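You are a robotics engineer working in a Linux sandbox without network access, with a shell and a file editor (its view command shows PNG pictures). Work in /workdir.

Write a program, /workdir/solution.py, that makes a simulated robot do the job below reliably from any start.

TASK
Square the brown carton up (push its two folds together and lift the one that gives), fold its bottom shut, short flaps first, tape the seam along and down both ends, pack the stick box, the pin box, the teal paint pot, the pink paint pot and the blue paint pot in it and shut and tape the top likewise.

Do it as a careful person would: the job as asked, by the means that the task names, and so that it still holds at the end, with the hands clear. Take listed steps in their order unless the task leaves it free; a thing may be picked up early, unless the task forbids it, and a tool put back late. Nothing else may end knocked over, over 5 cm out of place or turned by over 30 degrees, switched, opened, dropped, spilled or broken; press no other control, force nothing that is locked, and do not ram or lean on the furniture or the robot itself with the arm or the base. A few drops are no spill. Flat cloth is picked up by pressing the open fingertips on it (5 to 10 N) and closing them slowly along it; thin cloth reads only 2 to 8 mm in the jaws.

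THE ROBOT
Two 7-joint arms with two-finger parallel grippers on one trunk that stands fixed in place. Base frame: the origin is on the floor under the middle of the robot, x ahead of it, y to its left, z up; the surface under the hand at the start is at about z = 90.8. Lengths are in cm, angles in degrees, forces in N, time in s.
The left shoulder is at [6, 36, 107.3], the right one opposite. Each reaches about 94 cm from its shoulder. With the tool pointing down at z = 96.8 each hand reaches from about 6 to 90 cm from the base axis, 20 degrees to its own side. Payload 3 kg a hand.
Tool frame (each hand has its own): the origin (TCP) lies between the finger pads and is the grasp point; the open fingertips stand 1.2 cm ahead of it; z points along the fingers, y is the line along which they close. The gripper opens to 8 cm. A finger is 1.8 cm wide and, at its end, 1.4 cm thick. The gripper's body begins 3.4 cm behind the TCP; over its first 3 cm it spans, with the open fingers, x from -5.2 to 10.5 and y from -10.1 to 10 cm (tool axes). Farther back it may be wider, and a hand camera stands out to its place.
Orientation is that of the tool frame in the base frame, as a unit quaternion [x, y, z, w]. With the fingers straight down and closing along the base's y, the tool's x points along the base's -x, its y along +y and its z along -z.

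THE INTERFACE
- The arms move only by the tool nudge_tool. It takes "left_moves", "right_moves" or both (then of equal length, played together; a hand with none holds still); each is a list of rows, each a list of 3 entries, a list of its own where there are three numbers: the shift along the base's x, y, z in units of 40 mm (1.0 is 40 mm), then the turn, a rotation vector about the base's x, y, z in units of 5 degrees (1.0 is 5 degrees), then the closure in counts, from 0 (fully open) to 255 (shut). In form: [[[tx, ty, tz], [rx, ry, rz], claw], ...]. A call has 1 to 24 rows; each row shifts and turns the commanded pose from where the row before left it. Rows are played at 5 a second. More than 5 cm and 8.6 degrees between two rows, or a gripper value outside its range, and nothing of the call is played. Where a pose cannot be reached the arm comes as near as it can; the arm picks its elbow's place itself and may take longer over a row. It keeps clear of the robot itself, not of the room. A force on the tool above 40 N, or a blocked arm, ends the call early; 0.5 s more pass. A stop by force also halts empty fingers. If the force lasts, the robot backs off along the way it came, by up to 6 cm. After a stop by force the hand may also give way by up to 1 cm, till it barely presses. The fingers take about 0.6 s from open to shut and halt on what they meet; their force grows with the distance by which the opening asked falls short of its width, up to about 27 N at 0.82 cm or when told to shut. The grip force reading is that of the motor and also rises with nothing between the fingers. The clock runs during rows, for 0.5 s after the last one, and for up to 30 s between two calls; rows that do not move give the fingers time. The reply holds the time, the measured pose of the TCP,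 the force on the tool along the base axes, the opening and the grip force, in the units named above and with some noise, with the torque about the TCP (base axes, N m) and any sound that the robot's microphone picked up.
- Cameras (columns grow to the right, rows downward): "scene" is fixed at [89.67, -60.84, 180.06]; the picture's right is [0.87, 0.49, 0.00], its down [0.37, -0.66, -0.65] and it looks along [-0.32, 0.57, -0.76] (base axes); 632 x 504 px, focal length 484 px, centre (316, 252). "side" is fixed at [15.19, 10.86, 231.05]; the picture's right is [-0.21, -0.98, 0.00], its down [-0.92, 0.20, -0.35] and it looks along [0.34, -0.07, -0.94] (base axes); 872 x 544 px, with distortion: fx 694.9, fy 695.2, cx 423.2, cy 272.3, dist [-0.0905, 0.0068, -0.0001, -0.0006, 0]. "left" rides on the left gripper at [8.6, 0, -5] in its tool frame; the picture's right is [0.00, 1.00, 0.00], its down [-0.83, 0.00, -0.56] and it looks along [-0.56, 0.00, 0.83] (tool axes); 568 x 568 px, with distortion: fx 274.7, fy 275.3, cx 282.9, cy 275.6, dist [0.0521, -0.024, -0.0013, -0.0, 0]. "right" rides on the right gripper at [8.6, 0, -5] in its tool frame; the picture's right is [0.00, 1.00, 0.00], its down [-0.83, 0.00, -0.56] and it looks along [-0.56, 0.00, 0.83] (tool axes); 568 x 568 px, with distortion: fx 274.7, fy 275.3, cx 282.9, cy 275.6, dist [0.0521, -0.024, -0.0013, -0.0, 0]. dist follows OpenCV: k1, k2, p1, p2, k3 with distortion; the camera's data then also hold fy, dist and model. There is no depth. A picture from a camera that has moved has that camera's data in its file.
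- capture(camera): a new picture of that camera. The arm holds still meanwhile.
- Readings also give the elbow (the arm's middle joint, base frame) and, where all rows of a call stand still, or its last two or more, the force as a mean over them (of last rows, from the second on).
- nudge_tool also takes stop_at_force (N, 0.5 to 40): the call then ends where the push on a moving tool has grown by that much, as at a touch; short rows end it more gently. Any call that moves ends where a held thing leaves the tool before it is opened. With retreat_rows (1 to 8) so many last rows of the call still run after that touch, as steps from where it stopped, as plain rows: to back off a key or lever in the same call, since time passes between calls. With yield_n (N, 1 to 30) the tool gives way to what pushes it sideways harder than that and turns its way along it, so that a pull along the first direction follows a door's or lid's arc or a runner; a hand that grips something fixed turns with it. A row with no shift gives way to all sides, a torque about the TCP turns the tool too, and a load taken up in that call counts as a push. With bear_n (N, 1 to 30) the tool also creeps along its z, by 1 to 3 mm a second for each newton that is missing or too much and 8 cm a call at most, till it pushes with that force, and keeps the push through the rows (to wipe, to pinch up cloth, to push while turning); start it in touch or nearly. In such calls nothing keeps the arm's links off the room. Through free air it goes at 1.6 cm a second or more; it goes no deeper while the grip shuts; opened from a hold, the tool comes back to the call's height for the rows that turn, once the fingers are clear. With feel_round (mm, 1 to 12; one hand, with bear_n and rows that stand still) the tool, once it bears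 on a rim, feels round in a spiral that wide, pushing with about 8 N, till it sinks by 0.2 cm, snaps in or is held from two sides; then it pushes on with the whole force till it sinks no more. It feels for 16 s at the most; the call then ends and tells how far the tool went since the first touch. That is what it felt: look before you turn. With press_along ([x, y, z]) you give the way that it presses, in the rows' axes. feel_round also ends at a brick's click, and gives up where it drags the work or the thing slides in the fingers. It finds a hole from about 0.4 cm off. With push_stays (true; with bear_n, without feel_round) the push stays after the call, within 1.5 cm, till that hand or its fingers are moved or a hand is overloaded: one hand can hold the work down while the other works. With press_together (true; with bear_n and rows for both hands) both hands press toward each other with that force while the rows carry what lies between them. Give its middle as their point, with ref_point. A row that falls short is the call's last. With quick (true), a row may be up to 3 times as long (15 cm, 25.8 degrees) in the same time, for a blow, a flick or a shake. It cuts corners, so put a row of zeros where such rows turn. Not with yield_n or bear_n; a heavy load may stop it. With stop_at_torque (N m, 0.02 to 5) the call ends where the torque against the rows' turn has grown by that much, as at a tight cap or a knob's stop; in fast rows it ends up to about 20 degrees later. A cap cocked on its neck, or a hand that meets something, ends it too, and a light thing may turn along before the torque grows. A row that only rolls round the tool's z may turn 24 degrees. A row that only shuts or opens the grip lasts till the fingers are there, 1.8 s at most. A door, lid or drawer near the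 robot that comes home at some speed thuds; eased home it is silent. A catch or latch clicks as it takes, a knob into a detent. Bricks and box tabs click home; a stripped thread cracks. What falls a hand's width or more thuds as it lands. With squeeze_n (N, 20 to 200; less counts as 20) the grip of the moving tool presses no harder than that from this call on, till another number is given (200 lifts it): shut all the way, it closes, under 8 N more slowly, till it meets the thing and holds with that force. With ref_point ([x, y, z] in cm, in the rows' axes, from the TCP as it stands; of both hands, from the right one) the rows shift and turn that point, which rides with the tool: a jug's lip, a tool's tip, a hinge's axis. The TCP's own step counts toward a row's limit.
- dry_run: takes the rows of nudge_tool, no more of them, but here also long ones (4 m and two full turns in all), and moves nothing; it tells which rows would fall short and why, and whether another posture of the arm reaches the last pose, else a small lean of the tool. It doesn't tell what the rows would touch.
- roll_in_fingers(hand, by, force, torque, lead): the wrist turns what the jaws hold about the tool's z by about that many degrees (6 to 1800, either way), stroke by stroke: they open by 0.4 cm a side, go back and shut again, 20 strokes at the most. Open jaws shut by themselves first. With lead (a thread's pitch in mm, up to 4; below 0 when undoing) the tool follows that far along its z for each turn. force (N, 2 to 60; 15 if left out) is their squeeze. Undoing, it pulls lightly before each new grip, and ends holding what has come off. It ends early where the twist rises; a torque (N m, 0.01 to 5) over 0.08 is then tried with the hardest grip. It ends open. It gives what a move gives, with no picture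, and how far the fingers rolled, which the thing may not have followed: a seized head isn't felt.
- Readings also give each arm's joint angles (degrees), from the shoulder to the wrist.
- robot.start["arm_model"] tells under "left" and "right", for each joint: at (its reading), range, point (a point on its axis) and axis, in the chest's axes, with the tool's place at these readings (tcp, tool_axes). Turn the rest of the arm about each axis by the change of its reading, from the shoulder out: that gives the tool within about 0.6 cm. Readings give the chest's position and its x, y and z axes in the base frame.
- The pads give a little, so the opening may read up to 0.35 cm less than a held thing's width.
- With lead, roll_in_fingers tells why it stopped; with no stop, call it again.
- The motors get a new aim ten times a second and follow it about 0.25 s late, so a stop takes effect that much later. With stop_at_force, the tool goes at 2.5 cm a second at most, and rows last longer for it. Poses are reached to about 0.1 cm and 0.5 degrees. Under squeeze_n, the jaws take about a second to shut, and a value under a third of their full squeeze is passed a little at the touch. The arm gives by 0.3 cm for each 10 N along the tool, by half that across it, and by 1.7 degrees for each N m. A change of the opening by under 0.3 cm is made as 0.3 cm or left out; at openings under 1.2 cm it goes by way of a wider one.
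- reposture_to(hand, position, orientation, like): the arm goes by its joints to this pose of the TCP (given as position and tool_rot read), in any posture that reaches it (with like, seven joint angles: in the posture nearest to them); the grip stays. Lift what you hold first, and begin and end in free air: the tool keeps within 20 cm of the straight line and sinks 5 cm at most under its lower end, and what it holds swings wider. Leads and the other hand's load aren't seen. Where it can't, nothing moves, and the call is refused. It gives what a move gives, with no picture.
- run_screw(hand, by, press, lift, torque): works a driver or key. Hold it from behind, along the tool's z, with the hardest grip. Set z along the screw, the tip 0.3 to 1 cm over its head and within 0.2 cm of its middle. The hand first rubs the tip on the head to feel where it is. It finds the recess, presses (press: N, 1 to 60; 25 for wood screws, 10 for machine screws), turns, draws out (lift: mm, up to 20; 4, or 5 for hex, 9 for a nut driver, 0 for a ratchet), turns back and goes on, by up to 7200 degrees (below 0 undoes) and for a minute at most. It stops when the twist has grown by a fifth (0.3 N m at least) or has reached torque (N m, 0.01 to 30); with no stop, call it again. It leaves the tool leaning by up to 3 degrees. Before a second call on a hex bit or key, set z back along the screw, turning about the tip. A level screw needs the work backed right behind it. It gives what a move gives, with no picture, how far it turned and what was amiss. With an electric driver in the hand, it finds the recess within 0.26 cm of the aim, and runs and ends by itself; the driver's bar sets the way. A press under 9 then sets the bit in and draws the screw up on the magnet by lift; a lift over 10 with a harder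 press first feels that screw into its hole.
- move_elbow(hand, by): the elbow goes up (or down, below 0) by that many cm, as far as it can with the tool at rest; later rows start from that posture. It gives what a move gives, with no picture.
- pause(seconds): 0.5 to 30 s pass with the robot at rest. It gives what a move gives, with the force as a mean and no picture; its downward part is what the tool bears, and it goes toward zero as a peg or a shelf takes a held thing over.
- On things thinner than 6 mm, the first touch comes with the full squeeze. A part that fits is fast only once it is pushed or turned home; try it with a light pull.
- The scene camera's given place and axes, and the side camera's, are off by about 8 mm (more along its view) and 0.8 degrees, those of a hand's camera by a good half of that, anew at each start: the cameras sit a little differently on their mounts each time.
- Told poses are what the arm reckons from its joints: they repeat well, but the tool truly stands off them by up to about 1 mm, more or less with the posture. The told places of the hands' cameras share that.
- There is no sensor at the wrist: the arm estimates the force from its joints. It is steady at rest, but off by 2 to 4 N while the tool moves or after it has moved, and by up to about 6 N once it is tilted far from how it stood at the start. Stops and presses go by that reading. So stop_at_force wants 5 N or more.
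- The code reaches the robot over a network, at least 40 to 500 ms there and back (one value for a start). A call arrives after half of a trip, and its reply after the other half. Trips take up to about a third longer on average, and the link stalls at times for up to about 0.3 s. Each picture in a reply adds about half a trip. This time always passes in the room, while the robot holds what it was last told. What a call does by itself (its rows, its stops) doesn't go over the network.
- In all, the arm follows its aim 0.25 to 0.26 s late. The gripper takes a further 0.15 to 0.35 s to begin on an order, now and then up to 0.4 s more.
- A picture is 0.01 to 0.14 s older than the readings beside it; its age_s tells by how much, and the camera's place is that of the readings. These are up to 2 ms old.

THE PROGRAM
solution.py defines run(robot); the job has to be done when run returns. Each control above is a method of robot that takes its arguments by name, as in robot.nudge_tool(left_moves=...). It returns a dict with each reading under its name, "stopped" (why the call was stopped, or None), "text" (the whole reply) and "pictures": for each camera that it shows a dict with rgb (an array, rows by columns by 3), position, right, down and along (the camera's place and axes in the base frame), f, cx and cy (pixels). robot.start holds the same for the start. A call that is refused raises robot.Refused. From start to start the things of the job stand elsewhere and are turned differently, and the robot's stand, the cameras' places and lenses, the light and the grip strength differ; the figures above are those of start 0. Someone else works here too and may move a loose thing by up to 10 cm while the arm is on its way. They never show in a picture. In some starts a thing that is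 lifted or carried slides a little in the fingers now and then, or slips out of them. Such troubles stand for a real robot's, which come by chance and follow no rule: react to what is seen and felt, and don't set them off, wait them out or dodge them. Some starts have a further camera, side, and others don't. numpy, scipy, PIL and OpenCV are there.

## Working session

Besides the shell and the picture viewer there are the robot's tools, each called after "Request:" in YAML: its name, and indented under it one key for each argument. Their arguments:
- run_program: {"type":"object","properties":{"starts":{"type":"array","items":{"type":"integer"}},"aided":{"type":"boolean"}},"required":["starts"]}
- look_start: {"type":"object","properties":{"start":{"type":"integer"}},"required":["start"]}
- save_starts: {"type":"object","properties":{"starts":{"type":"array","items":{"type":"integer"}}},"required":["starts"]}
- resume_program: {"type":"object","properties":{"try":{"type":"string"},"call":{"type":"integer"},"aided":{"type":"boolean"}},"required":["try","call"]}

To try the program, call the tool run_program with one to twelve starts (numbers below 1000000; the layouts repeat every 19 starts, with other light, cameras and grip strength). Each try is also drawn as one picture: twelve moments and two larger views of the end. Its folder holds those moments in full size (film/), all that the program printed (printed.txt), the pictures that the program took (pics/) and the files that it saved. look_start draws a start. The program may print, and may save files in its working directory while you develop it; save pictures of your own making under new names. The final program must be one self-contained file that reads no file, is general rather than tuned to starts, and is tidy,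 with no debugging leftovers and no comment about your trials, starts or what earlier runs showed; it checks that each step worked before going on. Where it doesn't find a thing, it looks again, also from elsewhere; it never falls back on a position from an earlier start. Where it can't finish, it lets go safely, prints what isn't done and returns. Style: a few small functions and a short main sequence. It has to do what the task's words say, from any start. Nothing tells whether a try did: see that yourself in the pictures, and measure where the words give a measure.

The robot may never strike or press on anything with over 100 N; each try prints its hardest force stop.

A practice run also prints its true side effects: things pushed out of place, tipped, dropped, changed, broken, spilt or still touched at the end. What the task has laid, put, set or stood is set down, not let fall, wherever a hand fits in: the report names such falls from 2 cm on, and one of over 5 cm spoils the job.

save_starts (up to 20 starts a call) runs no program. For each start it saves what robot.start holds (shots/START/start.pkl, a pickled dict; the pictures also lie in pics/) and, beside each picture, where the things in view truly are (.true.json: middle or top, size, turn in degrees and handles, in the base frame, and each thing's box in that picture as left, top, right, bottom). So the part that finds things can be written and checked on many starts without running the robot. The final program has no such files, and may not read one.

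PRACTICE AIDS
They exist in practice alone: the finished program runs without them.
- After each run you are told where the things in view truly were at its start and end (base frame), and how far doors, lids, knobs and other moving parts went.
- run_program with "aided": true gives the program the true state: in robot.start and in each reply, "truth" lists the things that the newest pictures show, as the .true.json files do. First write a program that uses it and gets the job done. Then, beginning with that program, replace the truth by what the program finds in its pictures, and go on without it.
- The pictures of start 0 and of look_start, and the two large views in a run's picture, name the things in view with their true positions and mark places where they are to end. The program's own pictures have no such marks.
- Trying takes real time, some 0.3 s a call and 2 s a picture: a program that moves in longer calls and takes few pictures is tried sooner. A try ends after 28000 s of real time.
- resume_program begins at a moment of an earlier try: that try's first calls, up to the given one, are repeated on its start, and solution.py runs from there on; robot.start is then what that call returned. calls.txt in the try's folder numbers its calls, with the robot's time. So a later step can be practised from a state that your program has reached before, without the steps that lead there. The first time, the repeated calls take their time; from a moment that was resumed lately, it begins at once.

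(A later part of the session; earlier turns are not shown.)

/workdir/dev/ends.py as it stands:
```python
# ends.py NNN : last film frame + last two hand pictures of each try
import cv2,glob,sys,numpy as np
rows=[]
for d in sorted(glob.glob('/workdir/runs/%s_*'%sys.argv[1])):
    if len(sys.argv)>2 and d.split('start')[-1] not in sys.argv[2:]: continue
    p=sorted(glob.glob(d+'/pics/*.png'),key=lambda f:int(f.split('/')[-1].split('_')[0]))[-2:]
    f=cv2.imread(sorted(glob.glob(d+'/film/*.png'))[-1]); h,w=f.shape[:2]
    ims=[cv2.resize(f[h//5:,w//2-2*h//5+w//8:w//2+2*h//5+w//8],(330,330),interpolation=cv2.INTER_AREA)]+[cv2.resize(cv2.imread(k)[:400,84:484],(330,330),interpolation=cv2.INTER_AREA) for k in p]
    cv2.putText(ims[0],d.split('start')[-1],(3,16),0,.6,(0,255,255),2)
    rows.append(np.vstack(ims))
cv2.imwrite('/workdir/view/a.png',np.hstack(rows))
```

Request:
run_program:
  starts: [148,149,150,151,152]

```text
start 148: the program ran to its end; ended at 1027 s after 447 calls; force stops 0; side effects: none; picture: runs/087_start148/film.png
truly, at the start (base frame, cm): brown carton middle [60.7, 9.9, 90.3], turned -89.0 degrees; stick box middle [85.9, 29.5, 91.5], turned 85.0 degrees; brown carton inside top [56.2, 9.8, 99.0], turned -89.0 degrees; pin box middle [61.2, 43.8, 91.9], turned 161.0 degrees; teal paint pot middle [68.8, 30.0, 92.1], turned -79.0 degrees; pink paint pot middle [81.5, 45.4, 92.1], turned -57.0 degrees; blue paint pot middle [52.1, -23.6, 92.1], turned -143.0 degrees; brown carton back wall middle [61.1, -7.1, 91.3], turned to 178.0 degrees (shut 90.0, open 0.0); brown carton back top flap middle [70.5, -6.9, 91.3], turned to 0.0 degrees (shut 90.0, open 0.0); brown carton back bottom flap middle [51.7, -7.3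, 91.3], turned to 0.0 degrees (shut 90.0, open 0.0); brown carton front top flap middle [70.0, 10.1, 90.3], turned to 0.0 degrees (shut 90.0, open 0.0); brown carton left wall middle [60.6, 13.4, 91.0], turned to 2.0 degrees (shut 90.0, open 0.0); brown carton left top flap middle [69.6, 13.6, 91.0], turned to 0.0 degrees (shut 90.0, open 0.0); brown carton front bottom flap middle [51.3, 9.7, 90.3], turned to 0.0 degrees (shut 90.0, open 0.0); brown carton left bottom flap middle [51.6, 13.2, 91.0], turned to 0.0 degrees (shut 90.0, open 0.0); blue tape gun middle [72.7, -33.4, 93.0], turned 6.0 degrees
truly, at the end (base frame, cm): brown carton middle [64.9, -10.5, 95.3], turned 171.0 degrees; stick box middle [66.2, -1.8, 91.9], turned -100.0 degrees; brown carton inside top [66.3, -2.0, 90.9], turned 171.0 degrees; pin box middle [56.7, -4.1, 92.6], turned 81.0 degrees; teal paint pot middle [74.5, -6.5, 92.8], turned 3.0 degrees; pink paint pot middle [57.9, 2.8, 92.8], turned -1.0 degrees; blue paint pot middle [75.4, -0.1, 92.8], turned -89.0 degrees; brown carton front top flap middle [65.6, -6.3, 100.4], turned to 90.2 degrees (shut 90.0, open 0.0); brown carton back top flap middle [66.6, 2.4, 100.4], turned to 90.3 degrees (shut 90.0, open 0.0); brown carton right top flap middle [58.3, -0.6, 100.0], turned to 90.0 degrees (shut 90.0, open 0.0); brown carton back wall middle [67.2, 6.7, 95.3], turned to 91.6 degrees (shut 90.0, open 0.0); brown carton left top flap middle [73.8, -3.3, 100.0], turned to 90.0 degrees (shut 90.0, open 0.0); brown carton right wall middle [54.1, 0.0, 95.3], turned to 88.4 degrees (shut 90.0, open 0.0); brown carton front bottom flap middle [65.6, -6.3, 90.3], turned to 90.0 degrees (shut 90.0, open 0.0); brown carton back bottom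 flap middle [66.6, 2.4, 90.3], turned to 90.0 degrees (shut 90.0, open 0.0); brown carton left wall middle [78.1, -3.8, 95.3], turned to 88.4 degrees (shut 90.0, open 0.0)
truly, parts that move: brown carton back wall turns from 90 (shut) to 0 (open) degrees: 178 at the start, 71.7 to 178 on the way, 91.6 at the end; brown carton back top flap turns from 90 (shut) to 0 (open) degrees: 0 at the start, -6.5 to 90.3 on the way, 90.3 at the end; brown carton back bottom flap turns from 90 (shut) to 0 (open) degrees: 0 at the start, 0 to 90.3 on the way, 90 at the end; brown carton front top flap turns from 90 (shut) to 0 (open) degrees: 0 at the start, -6.6 to 90.3 on the way, 90.2 at the end; brown carton left wall turns from 90 (shut) to 0 (open) degrees: 2 at the start, 2 to 108.3 on the way, 88.4 at the end; brown carton left top flap turns from 90 (shut) to 0 (open) degrees: 0 at the start, 0 to 131.3 on the way, 90 at the end; brown carton front bottom flap turns from 90 (shut) to 0 (open) degrees: 0 at the start, 0 to 90.3 on the way, 90 at the end; brown carton left bottom flap turns from 90 (shut) to 0 (open) degrees: 0 at the start, -0.4 to 129.5 on the way, 89.7 at the end
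The carton is packed and taped.

start 149: the program ran to its end; ended at 1160 s after 465 calls; force stops 0; side effects: none; picture: runs/087_start149/film.png
truly, at the start (base frame, cm): brown carton middle [63.6, -4.6, 91.6], turned -85.0 degrees; stick box middle [80.3, 26.3, 92.8], turned 36.0 degrees; brown carton inside top [59.2, -5.1, 100.3], turned -85.0 degrees; pin box middle [71.4, 15.7, 93.2], turned 175.0 degrees; teal paint pot middle [81.1, 5.8, 93.4], turned 95.0 degrees; pink paint pot middle [67.1, 33.4, 93.4], turned 9.0 degrees; blue paint pot middle [53.5, -39.7, 93.4], turned -47.0 degrees; brown carton back bottom flap middle [55.8, -22.4, 92.6], turned to 0.0 degrees (shut 90.0, open 0.0); brown carton right bottom flap middle [56.6, -25.9, 91.9], turned to -0.0 degrees (shut 90.0, open 0.0); brown carton front bottom flap middle [54.2, -5.5, 91.6], turned to 0.0 degrees (shut 90.0, open 0.0); brown carton back wall middle [65.2, -21.5, 92.6], turned to 178.0 degrees (shut 90.0, open 0.0); brown carton left bottom flap middle [54.3, -2.0, 92.3], turned to 0.0 degrees (shut 90.0, open 0.0); brown carton right wall middle [65.5, -25.1, 91.9], turned to 2.0 degrees (shut 90.0, open 0.0); brown carton left wall middle [63.3, -1.1, 92.3], turned to 2.0 degrees (shut 90.0, open 0.0); brown carton back top flap middle [74.5, -20.7, 92.6], turned to 0.0 degrees (shut 90.0, open 0.0); brown carton right top flap middle [74.5, -24.2, 91.9], turned to -0.0 degrees (shut 90.0, open 0.0)
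truly, at the end (base frame, cm): brown carton middle [64.7, -12.4, 96.7], turned 169.0 degrees; stick box middle [66.2, -3.9, 93.2], turned -101.0 degrees; brown carton inside top [66.3, -3.9, 92.2], turned 169.0 degrees; pin box middle [58.0, 1.6, 94.0], turned 79.0 degrees; teal paint pot middle [56.8, -5.4, 94.2], turned 51.0 degrees; pink paint pot middle [74.5, -8.3, 94.2], turned -139.0 degrees; blue paint pot middle [75.5, -2.2, 94.2], turned -146.0 degrees; brown carton front top flap middle [65.5, -8.2, 101.7], turned to 90.2 degrees (shut 90.0, open 0.0); brown carton back top flap middle [66.7, 0.4, 101.7], turned to 90.3 degrees (shut 90.0, open 0.0); brown carton right top flap middle [58.4, -2.2, 101.3], turned to 90.0 degrees (shut 90.0, open 0.0); brown carton back wall middle [67.6, 4.7, 96.7], turned to 91.7 degrees (shut 90.0, open 0.0); brown carton left top flap middle [73.8, -5.5, 101.3], turned to 90.0 degrees (shut 90.0, open 0.0); brown carton right wall middle [54.2, -1.5, 96.7], turned to 88.3 degrees (shut 90.0, open 0.0); brown carton front bottom flap middle [65.5, -8.2, 91.6], turned to 90.0 degrees (shut 90.0, open 0.0); brown carton back bottom flap middle [66.7, 0.4, 91.6], turned to 90.0 degrees (shut 90.0, open 0.0); brown carton left wall middle [78.1, -6.2, 96.7], turned to 88.3 degrees (shut 90.0, open 0.0)
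truly, parts that move: brown carton back bottom flap turns from 90 (shut) to 0 (open) degrees: 0 at the start, -0.2 to 90.3 on the way, 90 at the end; brown carton right bottom flap turns from 90 (shut) to 0 (open) degrees: -0 at the start, -0.5 to 128 on the way, 89.7 at the end; brown carton front bottom flap turns from 90 (shut) to 0 (open) degrees: 0 at the start, -0.5 to 90.3 on the way, 90 at the end; brown carton back wall turns from 90 (shut) to 0 (open) degrees: 178 at the start, 85.9 to 178 on the way, 91.7 at the end; brown carton left bottom flap turns from 90 (shut) to 0 (open) degrees: 0 at the start, -0.2 to 127.9 on the way, 89.7 at the end; brown carton right wall turns from 90 (shut) to 0 (open) degrees: 2 at the start, 2 to 94.1 on the way, 88.3 at the end; brown carton left wall turns from 90 (shut) to 0 (open) degrees: 2 at the start, 2 to 94.1 on the way, 88.3 at the end; brown carton back top flap turns from 90 (shut) to 0 (open) degrees: 0 at the start, -6.9 to 90.3 on the way, 90.3 at the end
The carton is packed and taped.

start 150: the program ran to its end; ended at 1063 s after 451 calls; force stops 0; side effects: none; picture: runs/087_start150/film.png
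truly, at the start (base frame, cm): brown carton middle [69.0, 10.5, 91.3], turned -80.0 degrees; stick box middle [86.8, 32.7, 92.5], turned 10.0 degrees; brown carton inside top [64.6, 9.7, 100.0], turned -80.0 degrees; pin box middle [66.4, 30.2, 92.9], turned -73.0 degrees; teal paint pot middle [82.3, 43.2, 93.1], turned -18.0 degrees; pink paint pot middle [67.5, 44.5, 93.1], turned -82.0 degrees; blue paint pot middle [66.8, -23.6, 93.1], turned -92.0 degrees; brown carton back bottom flap middle [62.8, -7.9, 92.3], turned to 0.0 degrees (shut 90.0, open 0.0); brown carton back wall middle [72.0, -6.3, 92.3], turned to 178.0 degrees (shut 90.0, open 0.0); brown carton right wall middle [72.6, -9.7, 91.6], turned to 2.0 degrees (shut 90.0, open 0.0); brown carton right top flap middle [81.5, -8.1, 91.6], turned to -0.0 degrees (shut 90.0, open 0.0); brown carton back top flap middle [81.2, -4.6, 92.3], turned to 0.0 degrees (shut 90.0, open 0.0); brown carton front bottom flap middle [59.8, 8.8, 91.3], turned to 0.0 degrees (shut 90.0, open 0.0); brown carton left bottom flap middle [59.6, 12.4, 92.0], turned to 0.0 degrees (shut 90.0, open 0.0); brown carton left wall middle [68.4, 13.9, 92.0], turned to 2.0 degrees (shut 90.0, open 0.0); blue tape gun middle [86.1, -33.5, 94.0], turned 15.0 degrees
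truly, at the end (base frame, cm): brown carton middle [66.9, -11.8, 96.4], turned 170.0 degrees; stick box middle [68.3, -3.0, 92.9], turned -100.0 degrees; brown carton inside top [68.4, -3.3, 91.9], turned 170.0 degrees; pin box middle [58.7, -5.3, 93.7], turned -98.0 degrees; teal paint pot middle [76.7, -7.7, 93.9], turned 60.0 degrees; pink paint pot middle [59.8, 1.4, 93.9], turned 29.0 degrees; blue paint pot middle [77.7, -1.7, 93.9], turned 162.0 degrees; brown carton back top flap middle [68.7, 1.1, 101.4], turned to 90.3 degrees (shut 90.0, open 0.0); brown carton front top flap middle [67.7, -7.6, 101.4], turned to 90.2 degrees (shut 90.0, open 0.0); brown carton right top flap middle [60.4, -1.7, 101.0], turned to 90.0 degrees (shut 90.0, open 0.0); brown carton back wall middle [69.4, 5.4, 96.4], turned to 91.8 degrees (shut 90.0, open 0.0); brown carton left top flap middle [75.9, -4.7, 101.0], turned to 90.0 degrees (shut 90.0, open 0.0); brown carton right wall middle [56.2, -1.1, 96.4], turned to 88.2 degrees (shut 90.0, open 0.0); brown carton front bottom flap middle [67.7, -7.6, 91.3], turned to 90.0 degrees (shut 90.0, open 0.0); brown carton back bottom flap middle [68.7, 1.1, 91.3], turned to 90.0 degrees (shut 90.0, open 0.0); brown carton left wall middle [80.2, -5.3, 96.4], turned to 88.2 degrees (shut 90.0, open 0.0)
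truly, parts that move: brown carton back bottom flap turns from 90 (shut) to 0 (open) degrees: 0 at the start, 0 to 90.3 on the way, 90 at the end; brown carton back wall turns from 90 (shut) to 0 (open) degrees: 178 at the start, 85.9 to 178 on the way, 91.8 at the end; brown carton right wall turns from 90 (shut) to 0 (open) degrees: 2 at the start, 2 to 94.1 on the way, 88.2 at the end; brown carton right top flap turns from 90 (shut) to 0 (open) degrees: -0 at the start, -0.1 to 128.2 on the way, 90 at the end; brown carton back top flap turns from 90 (shut) to 0 (open) degrees: 0 at the start, -6.9 to 90.3 on the way, 90.3 at the end; brown carton front bottom flap turns from 90 (shut) to 0 (open) degrees: 0 at the start, 0 to 90.3 on the way, 90 at the end; brown carton left bottom flap turns from 90 (shut) to 0 (open) degrees: 0 at the start, -0.5 to 128.8 on the way, 89.7 at the end; brown carton left wall turns from 90 (shut) to 0 (open) degrees: 2 at the start, 2 to 94.1 on the way, 88.2 at the end
The carton is packed and taped.

start 151: the program ran to its end; ended at 1091 s after 478 calls; force stops 0; side effects: none; picture: runs/087_start151/film.png
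truly, at the start (base frame, cm): brown carton middle [71.2, 15.8, 90.7], turned -83.0 degrees; stick box middle [97.6, 39.4, 91.9], turned -106.0 degrees; brown carton inside top [66.8, 15.2, 99.3], turned -83.0 degrees; pin box middle [75.2, 36.7, 92.3], turned 62.0 degrees; teal paint pot middle [52.9, 30.2, 92.5], turned 157.0 degrees; pink paint pot middle [65.0, 36.4, 92.5], turned -111.0 degrees; blue paint pot middle [61.0, -34.0, 92.5], turned -134.0 degrees; brown carton back bottom flap middle [64.0, -2.2, 91.6], turned to 0.0 degrees (shut 90.0, open 0.0); brown carton back wall middle [73.4, -1.1, 91.6], turned to 178.0 degrees (shut 90.0, open 0.0); blue tape gun middle [81.9, -29.1, 93.4], turned 15.0 degrees; brown carton back top flap middle [82.7, 0.1, 91.6], turned to 0.0 degrees (shut 90.0, open 0.0); brown carton front bottom flap middle [61.9, 14.6, 90.7], turned to 0.0 degrees (shut 90.0, open 0.0); brown carton left bottom flap middle [61.9, 18.2, 91.3], turned to 0.0 degrees (shut 90.0, open 0.0); brown carton left wall middle [70.8, 19.3, 91.3], turned to 2.0 degrees (shut 90.0, open 0.0); brown carton front top flap middle [80.5, 17.0, 90.7], turned to 0.0 degrees (shut 90.0, open 0.0); carton leaflet middle [99.8, 7.5, 103.7], turned -83.0 degrees
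truly, at the end (base frame, cm): brown carton middle [65.6, -7.7, 95.7], turned 173.0 degrees; stick box middle [66.4, 1.3, 92.2], turned 84.0 degrees; brown carton inside top [66.6, 1.0, 91.3], turned 173.0 degrees; pin box middle [56.9, -1.5, 93.0], turned 84.0 degrees; teal paint pot middle [74.7, -3.3, 93.2], turned -125.0 degrees; pink paint pot middle [57.8, 5.4, 93.2], turned 162.0 degrees; blue paint pot middle [75.3, 3.2, 93.2], turned 128.0 degrees; brown carton back top flap middle [66.4, 5.4, 100.8], turned to 90.3 degrees (shut 90.0, open 0.0); brown carton front top flap middle [66.1, -3.4, 100.8], turned to 90.2 degrees (shut 90.0, open 0.0); brown carton right top flap middle [58.5, 2.1, 100.4], turned to 90.0 degrees (shut 90.0, open 0.0); brown carton back wall middle [66.9, 9.7, 95.7], turned to 92.3 degrees (shut 90.0, open 0.0); brown carton left top flap middle [74.1, 0.0, 100.4], turned to 90.0 degrees (shut 90.0, open 0.0); brown carton right wall middle [54.1, 2.4, 95.7], turned to 87.7 degrees (shut 90.0, open 0.0); brown carton back bottom flap middle [66.4, 5.4, 90.7], turned to 90.0 degrees (shut 90.0, open 0.0); brown carton front bottom flap middle [66.1, -3.4, 90.7], turned to 90.0 degrees (shut 90.0, open 0.0); brown carton left wall middle [78.4, -0.4, 95.7], turned to 87.7 degrees (shut 90.0, open 0.0)
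truly, parts that move: brown carton back bottom flap turns from 90 (shut) to 0 (open) degrees: 0 at the start, -0.1 to 90.3 on the way, 90 at the end; brown carton back wall turns from 90 (shut) to 0 (open) degrees: 178 at the start, 85.7 to 178 on the way, 92.3 at the end; brown carton back top flap turns from 90 (shut) to 0 (open) degrees: 0 at the start, -6.9 to 90.3 on the way, 90.3 at the end; brown carton front bottom flap turns from 90 (shut) to 0 (open) degrees: 0 at the start, -0.1 to 90.3 on the way, 90 at the end; brown carton left bottom flap turns from 90 (shut) to 0 (open) degrees: 0 at the start, -0.7 to 127.1 on the way, 89.7 at the end; brown carton left wall turns from 90 (shut) to 0 (open) degrees: 2 at the start, 2 to 94.3 on the way, 87.7 at the end; brown carton front top flap turns from 90 (shut) to 0 (open) degrees: 0 at the start, -7.1 to 90.3 on the way, 90.2 at the end; brown carton left top flap turns from 90 (shut) to 0 (open) degrees: 0 at the start, 0 to 130.4 on the way, 90 at the end
Looking again: stopped in row 11 (left hand): the held thing left the tool; the commanded pose is now the measured one.
The carton is packed and taped.

start 152: the program ran to its end; ended at 1173 s after 482 calls; force stops 0; side effects: none; picture: runs/087_start152/film.png
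truly, at the start (base frame, cm): brown carton middle [66.3, 1.0, 91.1], turned -75.0 degrees; stick box middle [94.7, 32.3, 92.3], turned 92.0 degrees; brown carton inside top [62.0, -0.2, 99.8], turned -75.0 degrees; pin box middle [59.1, 40.4, 92.7], turned -40.0 degrees; teal paint pot middle [84.8, 22.1, 92.9], turned 164.0 degrees; pink paint pot middle [66.9, 24.6, 92.9], turned 101.0 degrees; blue paint pot middle [60.4, -39.7, 92.9], turned -161.0 degrees; brown carton back bottom flap middle [61.8, -17.9, 92.1], turned to 0.0 degrees (shut 90.0, open 0.0); brown carton right bottom flap middle [63.1, -21.1, 91.4], turned to -0.0 degrees (shut 90.0, open 0.0); brown carton back wall middle [70.8, -15.4, 92.1], turned to 178.0 degrees (shut 90.0, open 0.0); brown carton right wall middle [71.8, -18.8, 91.4], turned to 2.0 degrees (shut 90.0, open 0.0); brown carton front bottom flap middle [57.3, -1.5, 91.1], turned to 0.0 degrees (shut 90.0, open 0.0); brown carton left bottom flap middle [56.7, 2.0, 91.8], turned to 0.0 degrees (shut 90.0, open 0.0); brown carton left wall middle [65.4, 4.4, 91.8], turned to 2.0 degrees (shut 90.0, open 0.0); brown carton back top flap middle [79.9, -12.9, 92.1], turned to 0.0 degrees (shut 90.0, open 0.0); brown carton right top flap middle [80.4, -16.4, 91.4], turned to -0.0 degrees (shut 90.0, open 0.0)
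truly, at the end (base frame, cm): brown carton middle [64.9, -12.6, 96.2], turned 170.0 degrees; stick box middle [66.2, -4.1, 92.7], turned -101.0 degrees; brown carton inside top [66.4, -4.1, 91.7], turned 170.0 degrees; pin box middle [56.8, -6.3, 93.5], turned -100.0 degrees; teal paint pot middle [58.0, 0.6, 93.7], turned 65.0 degrees; blue paint pot middle [75.6, -2.2, 93.7], turned 100.0 degrees; brown carton front top flap middle [65.6, -8.4, 101.2], turned to 90.2 degrees (shut 90.0, open 0.0); brown carton back top flap middle [66.7, 0.3, 101.2], turned to 90.3 degrees (shut 90.0, open 0.0); brown carton right top flap middle [58.4, -2.5, 100.8], turned to 90.0 degrees (shut 90.0, open 0.0); brown carton back wall middle [67.4, 4.6, 96.2], turned to 91.7 degrees (shut 90.0, open 0.0); brown carton left top flap middle [73.9, -5.5, 100.8], turned to 90.0 degrees (shut 90.0, open 0.0); brown carton right wall middle [54.1, -1.9, 96.2], turned to 88.3 degrees (shut 90.0, open 0.0); brown carton front bottom flap middle [65.6, -8.4, 91.1], turned to 90.0 degrees (shut 90.0, open 0.0); brown carton right bottom flap middle [58.4, -2.5, 91.5], turned to 89.7 degrees (shut 90.0, open 0.0); brown carton back bottom flap middle [66.7, 0.3, 91.1], turned to 90.0 degrees (shut 90.0, open 0.0); brown carton left wall middle [78.1, -6.1, 96.2], turned to 88.3 degrees (shut 90.0, open 0.0)
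truly, parts that move: brown carton back bottom flap turns from 90 (shut) to 0 (open) degrees: 0 at the start, -0.2 to 90.3 on the way, 90 at the end; brown carton right bottom flap turns from 90 (shut) to 0 (open) degrees: -0 at the start, -0.3 to 127.7 on the way, 89.7 at the end; brown carton back wall turns from 90 (shut) to 0 (open) degrees: 178 at the start, 86.8 to 178 on the way, 91.7 at the end; brown carton right wall turns from 90 (shut) to 0 (open) degrees: 2 at the start, 2 to 93.2 on the way, 88.3 at the end; brown carton front bottom flap turns from 90 (shut) to 0 (open) degrees: 0 at the start, -0.8 to 90.3 on the way, 90 at the end; brown carton left bottom flap turns from 90 (shut) to 0 (open) degrees: 0 at the start, -0.6 to 128.5 on the way, 89.7 at the end; brown carton left wall turns from 90 (shut) to 0 (open) degrees: 2 at the start, 2 to 93.2 on the way, 88.3 at the end; brown carton back top flap turns from 90 (shut) to 0 (open) degrees: 0 at the start, -6.5 to 90.3 on the way, 90.3 at the end
Looking again: the stick box isn't where it was.
The carton is packed and taped.
```

```bash
cd /workdir; python3 dev/ends.py 087
```

```text
(no output)
```

View /workdir/view/a.png

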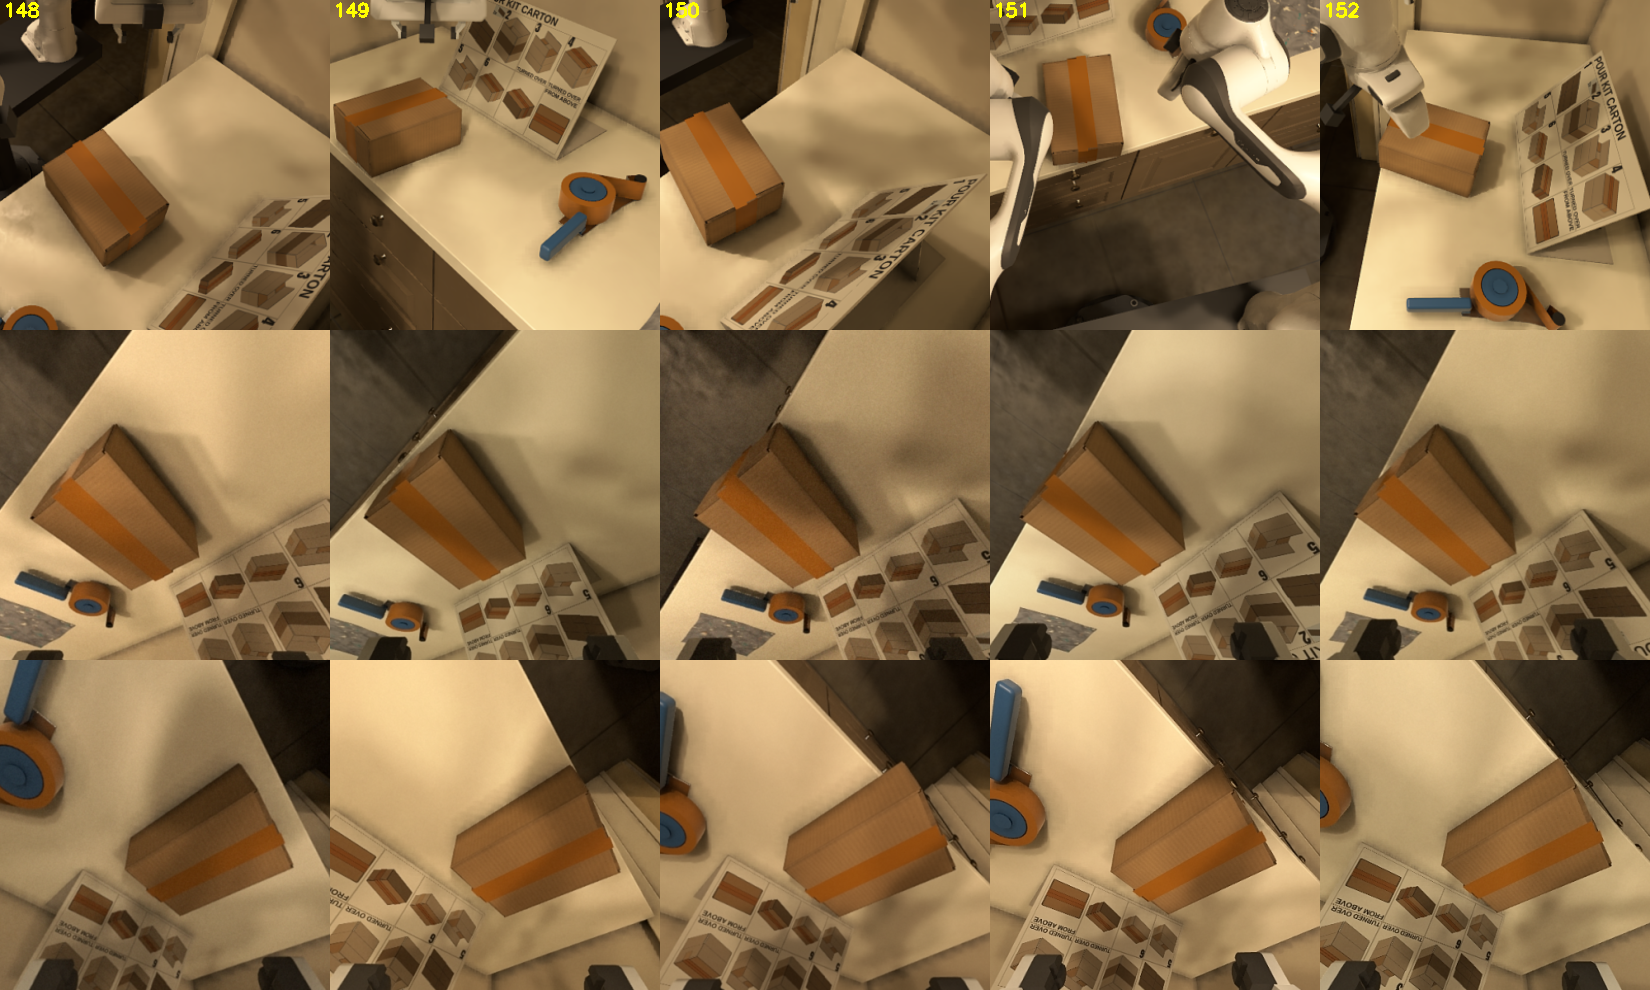

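```bash
cd /workdir; sed -n 1,560p solution.py
```

```text
"""Erects a flat carton, tapes its bottom, packs five things in it and tapes its top.

Lengths are in cm, angles in degrees, forces in N. A pose is a pair (position, rotation matrix).
"""
from contextlib import suppress
from copy import copy
from functools import cache, partial
from itertools import cycle, islice, product

import cv2
import numpy as np
from scipy.optimize import least_squares, minimize
from scipy.spatial.transform import Rotation

HANDS = ("left", "right")
SIDE = {"left": 1, "right": -1}
X, Y, Z = np.eye(3)


class Failed(Exception):
    """A step did not work."""


class Moved(Failed):
    """A thing has been moved, or has left the fingers."""


# ---------------------------------------------------------------- geometry

def vec(*values):
    return np.array(values, float)


def sin(angle):
    return np.sin(np.radians(angle))


def cos(angle):
    return np.cos(np.radians(angle))


def norm(v):
    return np.linalg.norm(v, axis=-1)


def rot(axis, angle):
    return cv2.Rodrigues(np.asarray(axis, float) * np.radians(angle) / norm(axis))[0]


def turn_between(start, end):
    return Rotation.from_matrix(end @ start.T).as_rotvec(degrees=True)


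def tool(along, camera):
    """The tool's rotation, given the way its fingers point and the side its camera is on."""
    z = along / norm(along)
    y = np.cross(z, camera)
    y /= norm(y)
    return np.column_stack([np.cross(y, z), y, z])


def leaning(azimuth, lean):
    """The tool pointing down with its camera toward an azimuth, then tipped so that the camera comes on top."""
    return rot(Z, azimuth) @ rot(Y, -lean) @ tool(-Z, X)


def lifted(pose, by):
    return pose[0] + by * Z, pose[1]


def between(start, end, step, turn):
    """Poses from start (left out) to end, at most `step` and `turn` apart."""
    shift, twist = end[0] - start[0], turn_between(start[1], end[1])
    n = int(np.ceil(max(norm(shift) / step, norm(twist) / turn, 1) - 1e-6))
    return [(start[0] + shift * k, Rotation.from_rotvec(twist * k, degrees=True).as_matrix() @ start[1])
            for k in np.arange(1, n + 1) / n]


class Site:
    """A frame that stands upright at a place, turned by a yaw."""

    def __init__(self, at, yaw):
        self.at, self.yaw, self.axes = vec(*at), yaw, rot(Z, yaw)

    def world(self, points):
        return self.at + np.asarray(points, float) @ self.axes.T

    def local(self, points):
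        return (np.asarray(points, float) - self.at) @ self.axes

    def moved(self, shift, turn=0):
        return Site(self.world(shift), self.yaw + turn)

    def toward(self, other, share):
        return Site(self.at + (other.at - self.at) * share, self.yaw + (other.yaw - self.yaw) * share)

    def pose(self, point, rotation, tip=(0, 0, 0)):
        """The pose that brings the tool's point `tip` to a point of this frame."""
        return self.world(point - rotation @ vec(*tip)), self.axes @ rotation


# ---------------------------------------------------------------- arms

class Arm:
    """The kinematics of one arm, for choosing postures and testing reach."""

    def __init__(self, model, chest):
        self.model, self.chest = model, vec(*chest)
        self.low, self.high = np.array(model["range"], float).T + [[4], [-4]]
        self.low[3] = 28
        self.shoulder = self.forward(model["at"])[2][1]

    def forward(self, joints):
        rotation, shift, points, axes = np.eye(3), self.chest, [], []
        for axis, point, angle, zero in zip(self.model["axis"], self.model["point"], joints, self.model["at"]):
            points.append(rotation @ point + shift)
            axes.append(rotation @ axis)
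            rotation = rotation @ rot(axis, angle - zero)
            shift = points[-1] - rotation @ point
        return (rotation @ self.model["tcp"] + shift, rotation @ np.transpose(self.model["tool_axes"]),
                np.array(points), np.array(axes))

    def inverse(self, joints, pose, elbow=None):
        """The joints near the given ones that reach the pose, or None; `elbow` fixes the third joint."""
        for _ in range(40):
            tcp, rotation, points, axes = self.forward(joints)
            slope = np.vstack([np.cross(axes, tcp - points).T, 20 * axes.T])
            error = np.r_[pose[0] - tcp, 20 * np.radians(turn_between(rotation, pose[1]))]
            if elbow is not None:
                slope = np.vstack([slope, 20 * np.eye(7)[2]])
                error = np.r_[error, 20 * np.radians(elbow - joints[2])]
            if norm(error) < 0.05:
                return joints
            step = np.degrees(slope.T @ np.linalg.solve(slope @ slope.T + np.eye(len(error)), error))
            joints = np.clip(joints + step * min(1, 25 / abs(step).max()), self.low, self.high)
        return None

    def follow(self, joints, way):
        """The joints along a way of poses, or None where it can't be followed."""
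        trail = [joints]
        for start, end in zip(way, way[1:]):
            for pose in between(start, end, 5, 12):
                trail.append(self.inverse(trail[-1], pose))
                if trail[-1] is None:
                    return None
        return np.array(trail)

    def wrist(self, pose):
        """About where the wrist would be."""
        back = (self.shoulder - pose[0]) @ pose[1] * [1, 1, 0]
        return pose[0] + pose[1] @ (8.8 * back / norm(back) - 21 * Z)

    def spans(self, pose):
        """A quick test of whether a pose is within the arm's length."""
        return norm(self.wrist(pose) - self.shoulder) < 71.4

    def leftmost(self, joints, counter):
        """How far the forearm, or the elbow once it is well ahead of the trunk, reaches past the counter's left end."""
        tcp, rotation, points, axes = self.forward(joints)
        elbow = counter.local(points[3])
        forearm = counter.local([points[5], points[5] - 7.5 * axes[5], tcp - 22 * rotation[:, 2]])
        return max(elbow[1] + 11.5 + min(0, elbow[0] + 30), forearm[:, 1].max() + 6)

    def posture(self, way, counter):
        """The joints at a way's first pose from which it can be followed, tucked in so as to stay off the wall.

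        Also tells how far the arm then reaches past the counter's end; that is infinite where the way can't be followed.
        """
        best = None, np.inf
        for elbow in (0, -20, -40, -60, 20):
            for forearm, wrist in product((0, -100, 100), (-45, -150, 60)):
                joints = self.inverse(vec(20 - elbow / 2, 10, elbow, 100, forearm, 70, wrist), way[0], elbow)
                trail = None if joints is None else self.follow(joints, way)
                if trail is not None:
                    sway = max(self.leftmost(step, counter) for step in trail)
                    best = min(best, (joints, sway), key=lambda option: option[1])
                    break
            if best[1] < -2:
                break
        return best


class Rig:
    """The robot, moved by absolute poses."""

    def __init__(self, robot):
        self.robot, self.reply = robot, robot.start
        self.arm = {h: Arm(robot.start["arm_model"][h], robot.start["chest position"]) for h in HANDS}
        self.aim = {h: self.pose(h) for h in HANDS}
        self.opening = {h: 8.0 for h in HANDS}
        self.counter, self.heard = None, ""

    def pose(self, hand):
        return vec(*self.reply[hand + "_position"]), Rotation.from_quat(self.reply[hand + "_tool_rot"]).as_matrix()

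    def force(self, hand):
        return vec(*self.reply[hand + "_contact_force"])

    def width(self, hand):
        return self.reply[hand + "_gripper_width"]

    def move(self, step=4.0, turn=8.0, touch=None, squeeze=None, **ways):
        """Leads one or both hands through lists of poses. With `touch`, tells whether that force stopped them."""
        rows = {h: [] for h in ways}
        for poses in zip(*ways.values()):
            n = max(len(between(self.aim[h], pose, step, turn)) for h, pose in zip(ways, poses))
            for h, pose in zip(ways, poses):
                shift, twist = pose[0] - self.aim[h][0], turn_between(self.aim[h][1], pose[1])
                rows[h] += [[list(shift / n / 4), list(twist / n / 5), round(255 * (1 - self.opening[h] / 8))]] * n
                self.aim[h] = pose
        options = {"stop_at_force": touch} if touch else {"squeeze_n": squeeze} if squeeze else {}
        for first in range(0, max(map(len, rows.values())), 24):
            self.reply = self.robot.nudge_tool(**{h + "_moves": rows[h][first:first + 24] for h in ways}, **options)
            self.heard += self.reply.get("heard") or ""
            why = self.reply["stopped"] or "".join(str(v) for k, v in self.reply.items() if "reach" in k)
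            if why:
                self.aim.update({h: self.pose(h) for h in (HANDS if self.reply["stopped"] else ways)})
                if "left the tool" in why:
                    raise Moved(why)
                if touch and self.reply["stopped"]:
                    return True
                raise Failed("the arm was stopped: " + why)
        return False

    def both(self, pairs, **options):
        self.move(left=[pair[0] for pair in pairs], right=[pair[1] for pair in pairs], **options)

    def shift(self, hand, by, **options):
        return self.move(**{hand: [(self.aim[hand][0] + by, self.aim[hand][1])]}, **options)

    def press(self, hand, force):
        """Presses down until the hand bears about this force."""
        for _ in range(8):
            missing = force - self.force(hand)[2]
            if missing < 1.5:
                break
            self.shift(hand, -Z * min(0.5, missing / 22))

    def grip(self, squeeze=200, **openings):
        self.opening.update(openings)
        self.move(**{h: [self.aim[h]] * 5 for h in openings}, squeeze=squeeze)

    def can_follow(self, hand, way):
        return all(map(self.arm[hand].spans, way)) and self.arm[hand].posture(way, self.counter)[1] < -0.5

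    def ready_both(self, pairs):
        for i, hand in enumerate(HANDS):
            self.ready(hand, [pair[i] for pair in pairs])

    def pinch(self, *hands):
        """Shuts the hands on card."""
        self.grip(**dict.fromkeys(hands, 0))
        if not all(0.15 < self.width(hand) < 0.6 for hand in hands):
            raise Failed("a flap isn't in the fingers")

    def ready(self, hand, way, tries=3):
        """Goes through free air to a way's first pose, in a posture that suits the whole way."""
        joints = self.arm[hand].posture(way, self.counter)[0]
        if joints is None:
            raise Failed(f"the {hand} hand can't reach {way[-1][0].round()}")
        try:
            self.reply = self.robot.reposture_to(hand=hand, position=list(way[0][0]), like=list(joints),
                                                 orientation=list(Rotation.from_matrix(way[0][1]).as_quat()))
        except self.robot.Refused:
            if tries == 1:
                raise
            self.shift(hand, vec(-3, 3 * SIDE[hand], 3))
            self.ready(hand, way, tries - 1)
        self.aim[hand] = way[0]
        if self.reply["stopped"]:
            self.aim = {h: self.pose(h) for h in HANDS}
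            raise Failed("the arm was stopped: " + self.reply["stopped"])


# ---------------------------------------------------------------- seeing

# Hue, its tolerance and the least saturation, in the plane of log(red / green) and log(blue / green).
COLOURS = {"carton": (306, 22, 0.17), "tape": (299, 14, 0.56), "tape gun": (133, 20, 0.27),
           "stick box": (282, 17, 0.5), "pin box": (213, 19, 0.22),
           "teal paint pot": (176, 16, 0.35), "pink paint pot": (40, 25, 0.5), "blue paint pot": (110, 16, 0.3)}
COARSE, FINE = (4, 3, 2, 1, 0.4, 0.2), (1, 1, 0.4, 0.2)  # how far from an outline its edge is sought, round by round


def tints(picture):
    light = np.log(cv2.GaussianBlur(picture["rgb"].astype(np.float32), (0, 0), 0.8) + 6)
    return light[..., ::2] - light[..., 1:2]


def white_of(picture):
    """The tint of the bright surfaces in a picture."""
    usable, blue = picture["rgb"].max(-1) < 250, picture["rgb"][..., 2]
    return np.median(tints(picture)[usable & (blue >= np.percentile(blue[usable], 60))], axis=0)


class View:
    """A picture with its camera. `mount` corrects the camera's told place by a shift and a small turn."""

    def __init__(self, camera, picture, white, mount):
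        self.camera, self.mount, self.tint = camera, mount, tints(picture) - white
        self.light = picture["rgb"][..., 1] / np.float32(np.percentile(picture["rgb"][..., 1], 85))
        self.at, self.axes = picture["position"], np.column_stack([picture[k] for k in ("right", "down", "along")])
        self.focal, self.centre = vec(picture["f"], picture.get("fy", picture["f"])), vec(picture["cx"], picture["cy"])
        self.bend = picture.get("dist", np.zeros(5))

    def local(self, points, mount=None):
        shift, turn = np.split(self.mount if mount is None else mount, 2)
        seen = (points - self.at) @ self.axes
        return seen + shift + np.cross(np.radians(turn), seen)

    def pixels(self, seen):
        flat = seen[..., :2] / np.maximum(seen[..., 2:], 1)
        square, skew = np.minimum((flat ** 2).sum(-1, keepdims=True), 2.2), self.bend[3:1:-1]
        swell = 1 + self.bend[0] * square + self.bend[1] * square ** 2 + 2 * (flat @ skew)[..., None]
        return (flat * swell + skew * square) * self.focal + self.centre

    def shows(self, pixels):
        """Which pixels are in the picture and not behind the camera's own hand."""
        flat = (pixels - self.centre) / self.focal
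        hidden = (flat[..., 1] > 0.78) | (flat[..., 1] > 0.26) & (abs(flat[..., 0]) > 0.3)
        return ((pixels > 3) & (pixels < vec(*self.light.shape[::-1]) - 4)).all(-1) & ~(hidden & (self.camera in HANDS))

    def likeness(self, colour):
        """A picture that is positive where this one has the colour."""
        hue, tolerance, saturation = COLOURS[colour]
        along, across = np.moveaxis(self.tint @ np.float32(rot(Z, hue)[:2, :2]), -1, 0)
        return np.minimum(along - saturation, along - abs(across) * cos(tolerance) / sin(tolerance)).astype(np.float32)

    def blobs(self, colour, height):
        """Where the largest bright patches of a colour would lie at this height."""
        mask = cv2.morphologyEx(np.uint8((self.likeness(colour) > 0) & (self.light > 0.3 * (colour == "carton"))),
                                cv2.MORPH_OPEN, np.ones((3, 3)))
        _, _, stats, centres = cv2.connectedComponentsWithStats(mask)
        chosen = [i for i in np.argsort(-stats[1:, 4])[:3] + 1 if stats[i, 4] > 60]
        rays = np.c_[(centres[chosen] - self.centre) / self.focal, np.ones(len(chosen))] @ self.axes.T
        return [self.at + ray * (height - self.at[2]) / ray[2] for ray in rays if ray[2] < -0.3]


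def sample(image, pixels):
    return cv2.remap(image, np.float32(pixels), None, cv2.INTER_LINEAR, borderMode=cv2.BORDER_REPLICATE)


def outline(view, parts):
    """Points along the visible outline of convex parts, as weights of their corners, and their outward normals."""
    corners = view.pixels(np.concatenate(parts))
    cover, unit, weights, normals, first = np.zeros_like(view.light), np.eye(len(corners)), [], [], 0
    for part in parts:
        hull = first + cv2.convexHull(np.float32(corners[first:first + len(part)]), returnPoints=False).ravel()
        cv2.fillConvexPoly(cover, np.int32(corners[hull].round()), 1)
        first += len(part)
        for a, b in zip(hull, np.roll(hull, -1)):
            side = corners[b] - corners[a]
            n = min(int(norm(side) / 5 + 0.7), 100)
            weights += [unit[a] + (unit[b] - unit[a]) * (k + 0.5) / n for k in range(n)]
            normals += [vec(side[1], -side[0]) / max(norm(side), 1)] * n
    weights, normals = np.reshape(weights, (-1, len(corners))), np.reshape(normals, (-1, 2))
    beside = view.pixels(weights @ np.concatenate(parts)) + 2 * normals
    keep = view.shows(beside)
    keep[keep] = cover[tuple(np.int32(beside[keep].round()).T[::-1])] == 0
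    return weights[keep], normals[keep]


def edge_gaps(view, likeness, parts, reach):
    """Seeks the colour's edge within `reach` of the outline; gives a function of the parts: their gaps from it in pixels."""
    weights, normals = outline(view, parts)
    if not len(weights):
        return lambda parts: []
    seen = weights @ np.concatenate(parts)
    span = 3 + int(reach * view.focal[0] / max(seen[:, 2].mean(), 10))
    steps = np.arange(-span, span, 0.5) + 0.25
    inside = sample(likeness, view.pixels(seen)[:, None] + steps[:, None] * normals[:, None]) > 0
    offsets = np.where(inside[:, :-1] & ~inside[:, 1:], steps[:-1] + 0.25, 500)
    marks = (view.pixels(seen) * normals).sum(1) + offsets[np.arange(len(seen)), abs(offsets).argmin(1)]
    scale = np.clip(seen[:, 2] / 30, 0.3, 1)  # a pixel counts for less close up
    return lambda parts: ((view.pixels(weights @ np.concatenate(parts)) * normals).sum(1) - marks) * scale


def fit(views, colour, shape, guess, spread, reaches=COARSE):
    """Tunes the numbers of shape(numbers, view), from a guess good to about `spread`, till its outline is on the colour's edge.

    Also gives the share of the outline that is.
    """
    numbers, likenesses = vec(*guess), [view.likeness(colour) for view in views]
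    for reach in reaches:
        gaps = [edge_gaps(view, likeness, shape(numbers, view), reach) for view, likeness in zip(views, likenesses)]

        def misfit(numbers):
            return np.concatenate([gap(shape(numbers, view)) for view, gap in zip(views, gaps)])
        errors = misfit(numbers)
        if len(errors) < 12:
            return numbers, 0
        slopes = np.transpose([misfit(numbers + step / 100) - errors for step in np.diag(spread)]) * 100
        step = np.zeros(len(numbers))
        for _ in range(6):
            weighted = slopes.T / (1 + ((errors + slopes @ step) / (1 + 4 * reach)) ** 2) ** 2
            step = -np.linalg.solve(weighted @ slopes + 4 * np.eye(len(step)), weighted @ errors + 4 * (numbers - guess) / spread)
        numbers = numbers + step * spread
    return numbers, np.mean(abs(misfit(numbers)) < 2.2)


# ---------------------------------------------------------------- shapes

SIZES = {"blue paint pot": (4.8, 4.8, 4), "teal paint pot": (4.8, 4.8, 4), "pink paint pot": (4.8, 4.8, 4),
         "pin box": (8.5, 5, 3.6), "stick box": (15.5, 4.5, 2.8)}


def lattice(xs, ys, zs):
    return np.array(list(product(xs, ys, zs)), float)


def disc(x, y, radius, heights):
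    return np.array([(x + radius * cos(angle), y + radius * sin(angle), z) for angle in range(0, 360, 15) for z in heights])


SHAPES = {name: [disc(0, 0, 2.4, (3, 4)) if "pot" in name else lattice((-0.5, 0.5), (-0.5, 0.5), (0, 1)) * size]
          for name, size in SIZES.items()}
SHAPES["tape gun"] = [lattice((-5.6, 6.9), (-0.8, 0.8), (1.4, 4.4)), disc(12.9, 2.85, 3.55, [5.5])]
# The ways in which the gun can lie: its blue parts, and points on its roll.
GUN_LIES = {"face up": (SHAPES["tape gun"], disc(13, 2.7, 4.4, [5.3])[4:9]),
            "face down": ([lattice((-5.6, 5), (-0.8, 0.8), (0.8, 3.8))], disc(13, 2.7, 4.4, [5.3])[4:9] * [1, -1, 1]),
            "on edge": ([lattice((-5.3, 5), (-1.5, 1.5), (2, 3.6))], lattice((10, 12, 14), [0], [9]))}


def panels(upper, lower, corner=90):
    """The carton's walls and flaps about its middle, the seam along y; each end's (short, long) flaps are folded by angles."""
    parts = []
    for side, long in product((0, 180), (0, 1)):
        at, turn, width, height = (8.5 * vec(sin(corner), -cos(corner), 0), 0, 12, 4.95) if long else (12 * Y, corner, 8.5, 4.6)
        flap = lattice((0, 0.35), (0.35 - width, width - 0.35), (0, 8.65))
        pieces = [lattice((0, 0.35), (-width, width), (-height, height))]
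        pieces += [(flap @ rot(Y, folds[long]) + height * Z) * [1, 1, end] for end, folds in ((1, upper), (-1, lower))]
        parts += [Site([0, 0, 0], side).moved(at, turn).world(piece) for piece in pieces]
    return np.array(parts)


def lying(corner):
    """The carton lying on a long wall, about the middle of that wall."""
    return (panels((0, 0), (0, 0), corner) + [0.35 + 8.5 * sin(corner), -8.5 * cos(corner), 0]) @ rot(Y, 90)


SHAPES["carton"] = lying(2)
BLOCKS = {name: [((0, 0, 0), size)] for name, size in SIZES.items()}
BLOCKS["tape gun"] = [((1, 0, 0), (13.5, 2.4, 4.5)), ((13, 2.7, 0), (9.5, 10.4, 5.8)), ((21, -2, 0), (8, 5.5, 5.6))]
BLOCKS["carton"] = [((0, -8.5, 0), (27.2, 41, 1.3))]
OPEN_CARTON = (20.5, 25, 19.3)


def footprint(site, size):
    return site.world(lattice(*(np.linspace(-side / 2, side / 2, int(side / 2) + 2) for side in size[:2]), [0]))


def room(points, solids):
    """The least distance of the points from upright blocks, each given as (site, size)."""
    gaps = [norm(np.maximum(abs(site.local(points)) - vec(*size) * [0.5, 0.5, 1], 0)).min() for site, size in solids]
    return min(gaps, default=np.inf)


HAND_BODY = np.vstack([lattice((-2.1, 2.1), np.linspace(-10, 10, 9), (-3.4, -10.5)),
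                       lattice((-5.2, 8.2, 11), (-1.7, 1.7), (-4.3, -8.2)), lattice((-5, 5), (-5, 5), (-15, -20, -26))])


def hand_points(pose, opening):
    jaw = opening / 2
    points = np.vstack([lattice((-0.9, 0.9), (-jaw - 1.4, -jaw, jaw, jaw + 1.4), [1.2]),
                        lattice((-1, 1), (-jaw - 2.2, jaw + 2.2), [-0.6]), HAND_BODY])
    return pose[0] + points @ pose[1].T


# ---------------------------------------------------------------- the bench

def find_counter(views, top, least):
    """The counter's front left corner, where it meets the wall; that lies left of the point `least`."""
    def contrast(site, line, inward):
        steps = [0] * 10
        for view in views:
            pixels = view.pixels(view.local(site.world([line + inward, line - inward])))
            inner, outer = sample(view.light, pixels)[:, view.shows(pixels).all(0)] + 0.05
            steps += list(np.log(inner / outer))
        return np.percentile(steps, (35, 55, 75)).mean()
    front = max((Site([x, 0, top], yaw) for x in range(40, 72) for yaw in np.arange(-18, 18.1, 1.2)),
                key=lambda site: contrast(site, lattice([0], range(-50, 40, 3), [0]), X))
    return max((front.moved(y * Y) for y in front.local(least)[1] + np.arange(0, 30, 0.5)),
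               key=lambda site: contrast(site, lattice(range(2, 50), [0], [0]), -0.8 * Y))


class Bench:
    """What the cameras have shown of the things on the counter."""

    def __init__(self, rig):
        self.rig, self.top, self.things, self.lie, self.fixed = rig, rig.arm["left"].shoulder[2] - 16, {}, "face up", []
        self.sought, self.doubted = None, None
        self.white, self.mount = {}, {camera: np.zeros(6) for camera in rig.reply["pictures"]}
        self.station, self.foot, self.upright, self.corner, self.flaps = None, None, False, 90, (0, 0)

    def view(self, camera):
        picture = self.rig.robot.capture(camera=camera)["pictures"][camera]
        return View(camera, picture, self.white.setdefault(camera, white_of(picture)), self.mount[camera])

    def outward(self, point, hand):
        """How far a point lies from the station to a hand's own side."""
        return (point[1] - self.station.at[1]) * SIDE[hand]

    def imagine(self, **changes):
        other = copy(self)
        vars(other).update(changes)
        return other

    def solids(self, *but):
        loose = [(site.moved(at), size) for name, site in self.things.items() if name not in but for at, size in BLOCKS[name]]
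        return self.fixed + loose + ([(self.foot, OPEN_CARTON)] if self.foot else [])

    def locate(self, name, parts, views):
        """The site at which the views show these parts in a thing's colour, or None."""
        def shape(numbers, view):
            return [view.local(Site([*numbers[:2], self.top], numbers[2]).world(part)) for part in parts]
        corners = np.concatenate(parts if name == "carton" else parts[:1])
        middle = (corners.min(0) + corners.max(0)) / 2
        seeds, points = [self.things[name]] if name in self.things else [], []
        for point in (point for view in views for point in view.blobs(name, self.top + middle[2])):
            if 35 < point[0] < 112 and abs(point[1]) < 75 and all(norm(point - other) > 2.5 for other in points):
                points.append(point)
                seeds += [Site(point, yaw).moved(-middle) for yaw in ([0] if "pot" in name else (0, 30, -30, 60, -60, 90))]
        best = None, 0.58 if self.mount["left"].any() else 0.25
        for seed in seeds:
            showing = [view for view in views if view.shows(view.pixels(view.local(seed.world(middle))))]
            if showing and best[1] < 0.72:
                best = max(best, fit(showing, name, shape, vec(*seed.at[:2], seed.yaw), vec(8, 8, 40)), key=lambda f: f[1])
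        return None if best[0] is None else Site([*best[0][:2], self.top], 0 if "pot" in name else best[0][2])

    def locate_gun(self, views):
        """The gun's site, or None. Where its roll shows beside the handle tells which way it points and which side is up."""
        for lie, (parts, on_roll) in GUN_LIES.items():
            handle = self.locate("tape gun", parts, views)
            for site, view in product((handle, handle.moved(0 * X, 180)) if handle else (), views):
                roll = view.pixels(view.local(site.world([on_roll])))
                if np.mean((sample(view.likeness("tape"), roll) > 0) & view.shows(roll)) > 0.5:
                    self.lie = lie
                    return site
        return None

    def find(self, name, views):
        """Notes where a thing lies, and tells whether the views show it."""
        site = self.locate_gun(views) if name == "tape gun" else self.locate(name, SHAPES[name], views)
        if site:
            self.things[name] = site
        return site is not None

    def calibrate(self, views, doubt):
        """Finds how the hands' cameras sit from views of the flat carton, and the counter's height if that is in doubt."""
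        def shape(numbers, view):
            mount = numbers[4:].reshape(2, 6)[HANDS.index(view.camera)]
            return view.local(Site(numbers[:3], numbers[3]).world(SHAPES["carton"]), mount)
        flat = self.things["carton"]
        numbers, _ = fit(views, "carton", shape, np.r_[flat.at[:2], self.top, flat.yaw, np.zeros(12)],
                         vec(5, 5, doubt, 10, *[0.4, 0.4, 0.6, 0.4, 0.4, 0.4] * 2))
        self.top = numbers[2]
        self.mount["left"][:], self.mount["right"][:] = numbers[4:].reshape(2, 6)

    def rim(self):
        """The standing carton's frame at the height where its upper long flaps begin."""
        return self.foot.moved((10.15 if self.upright else 18.6) * Z)
```

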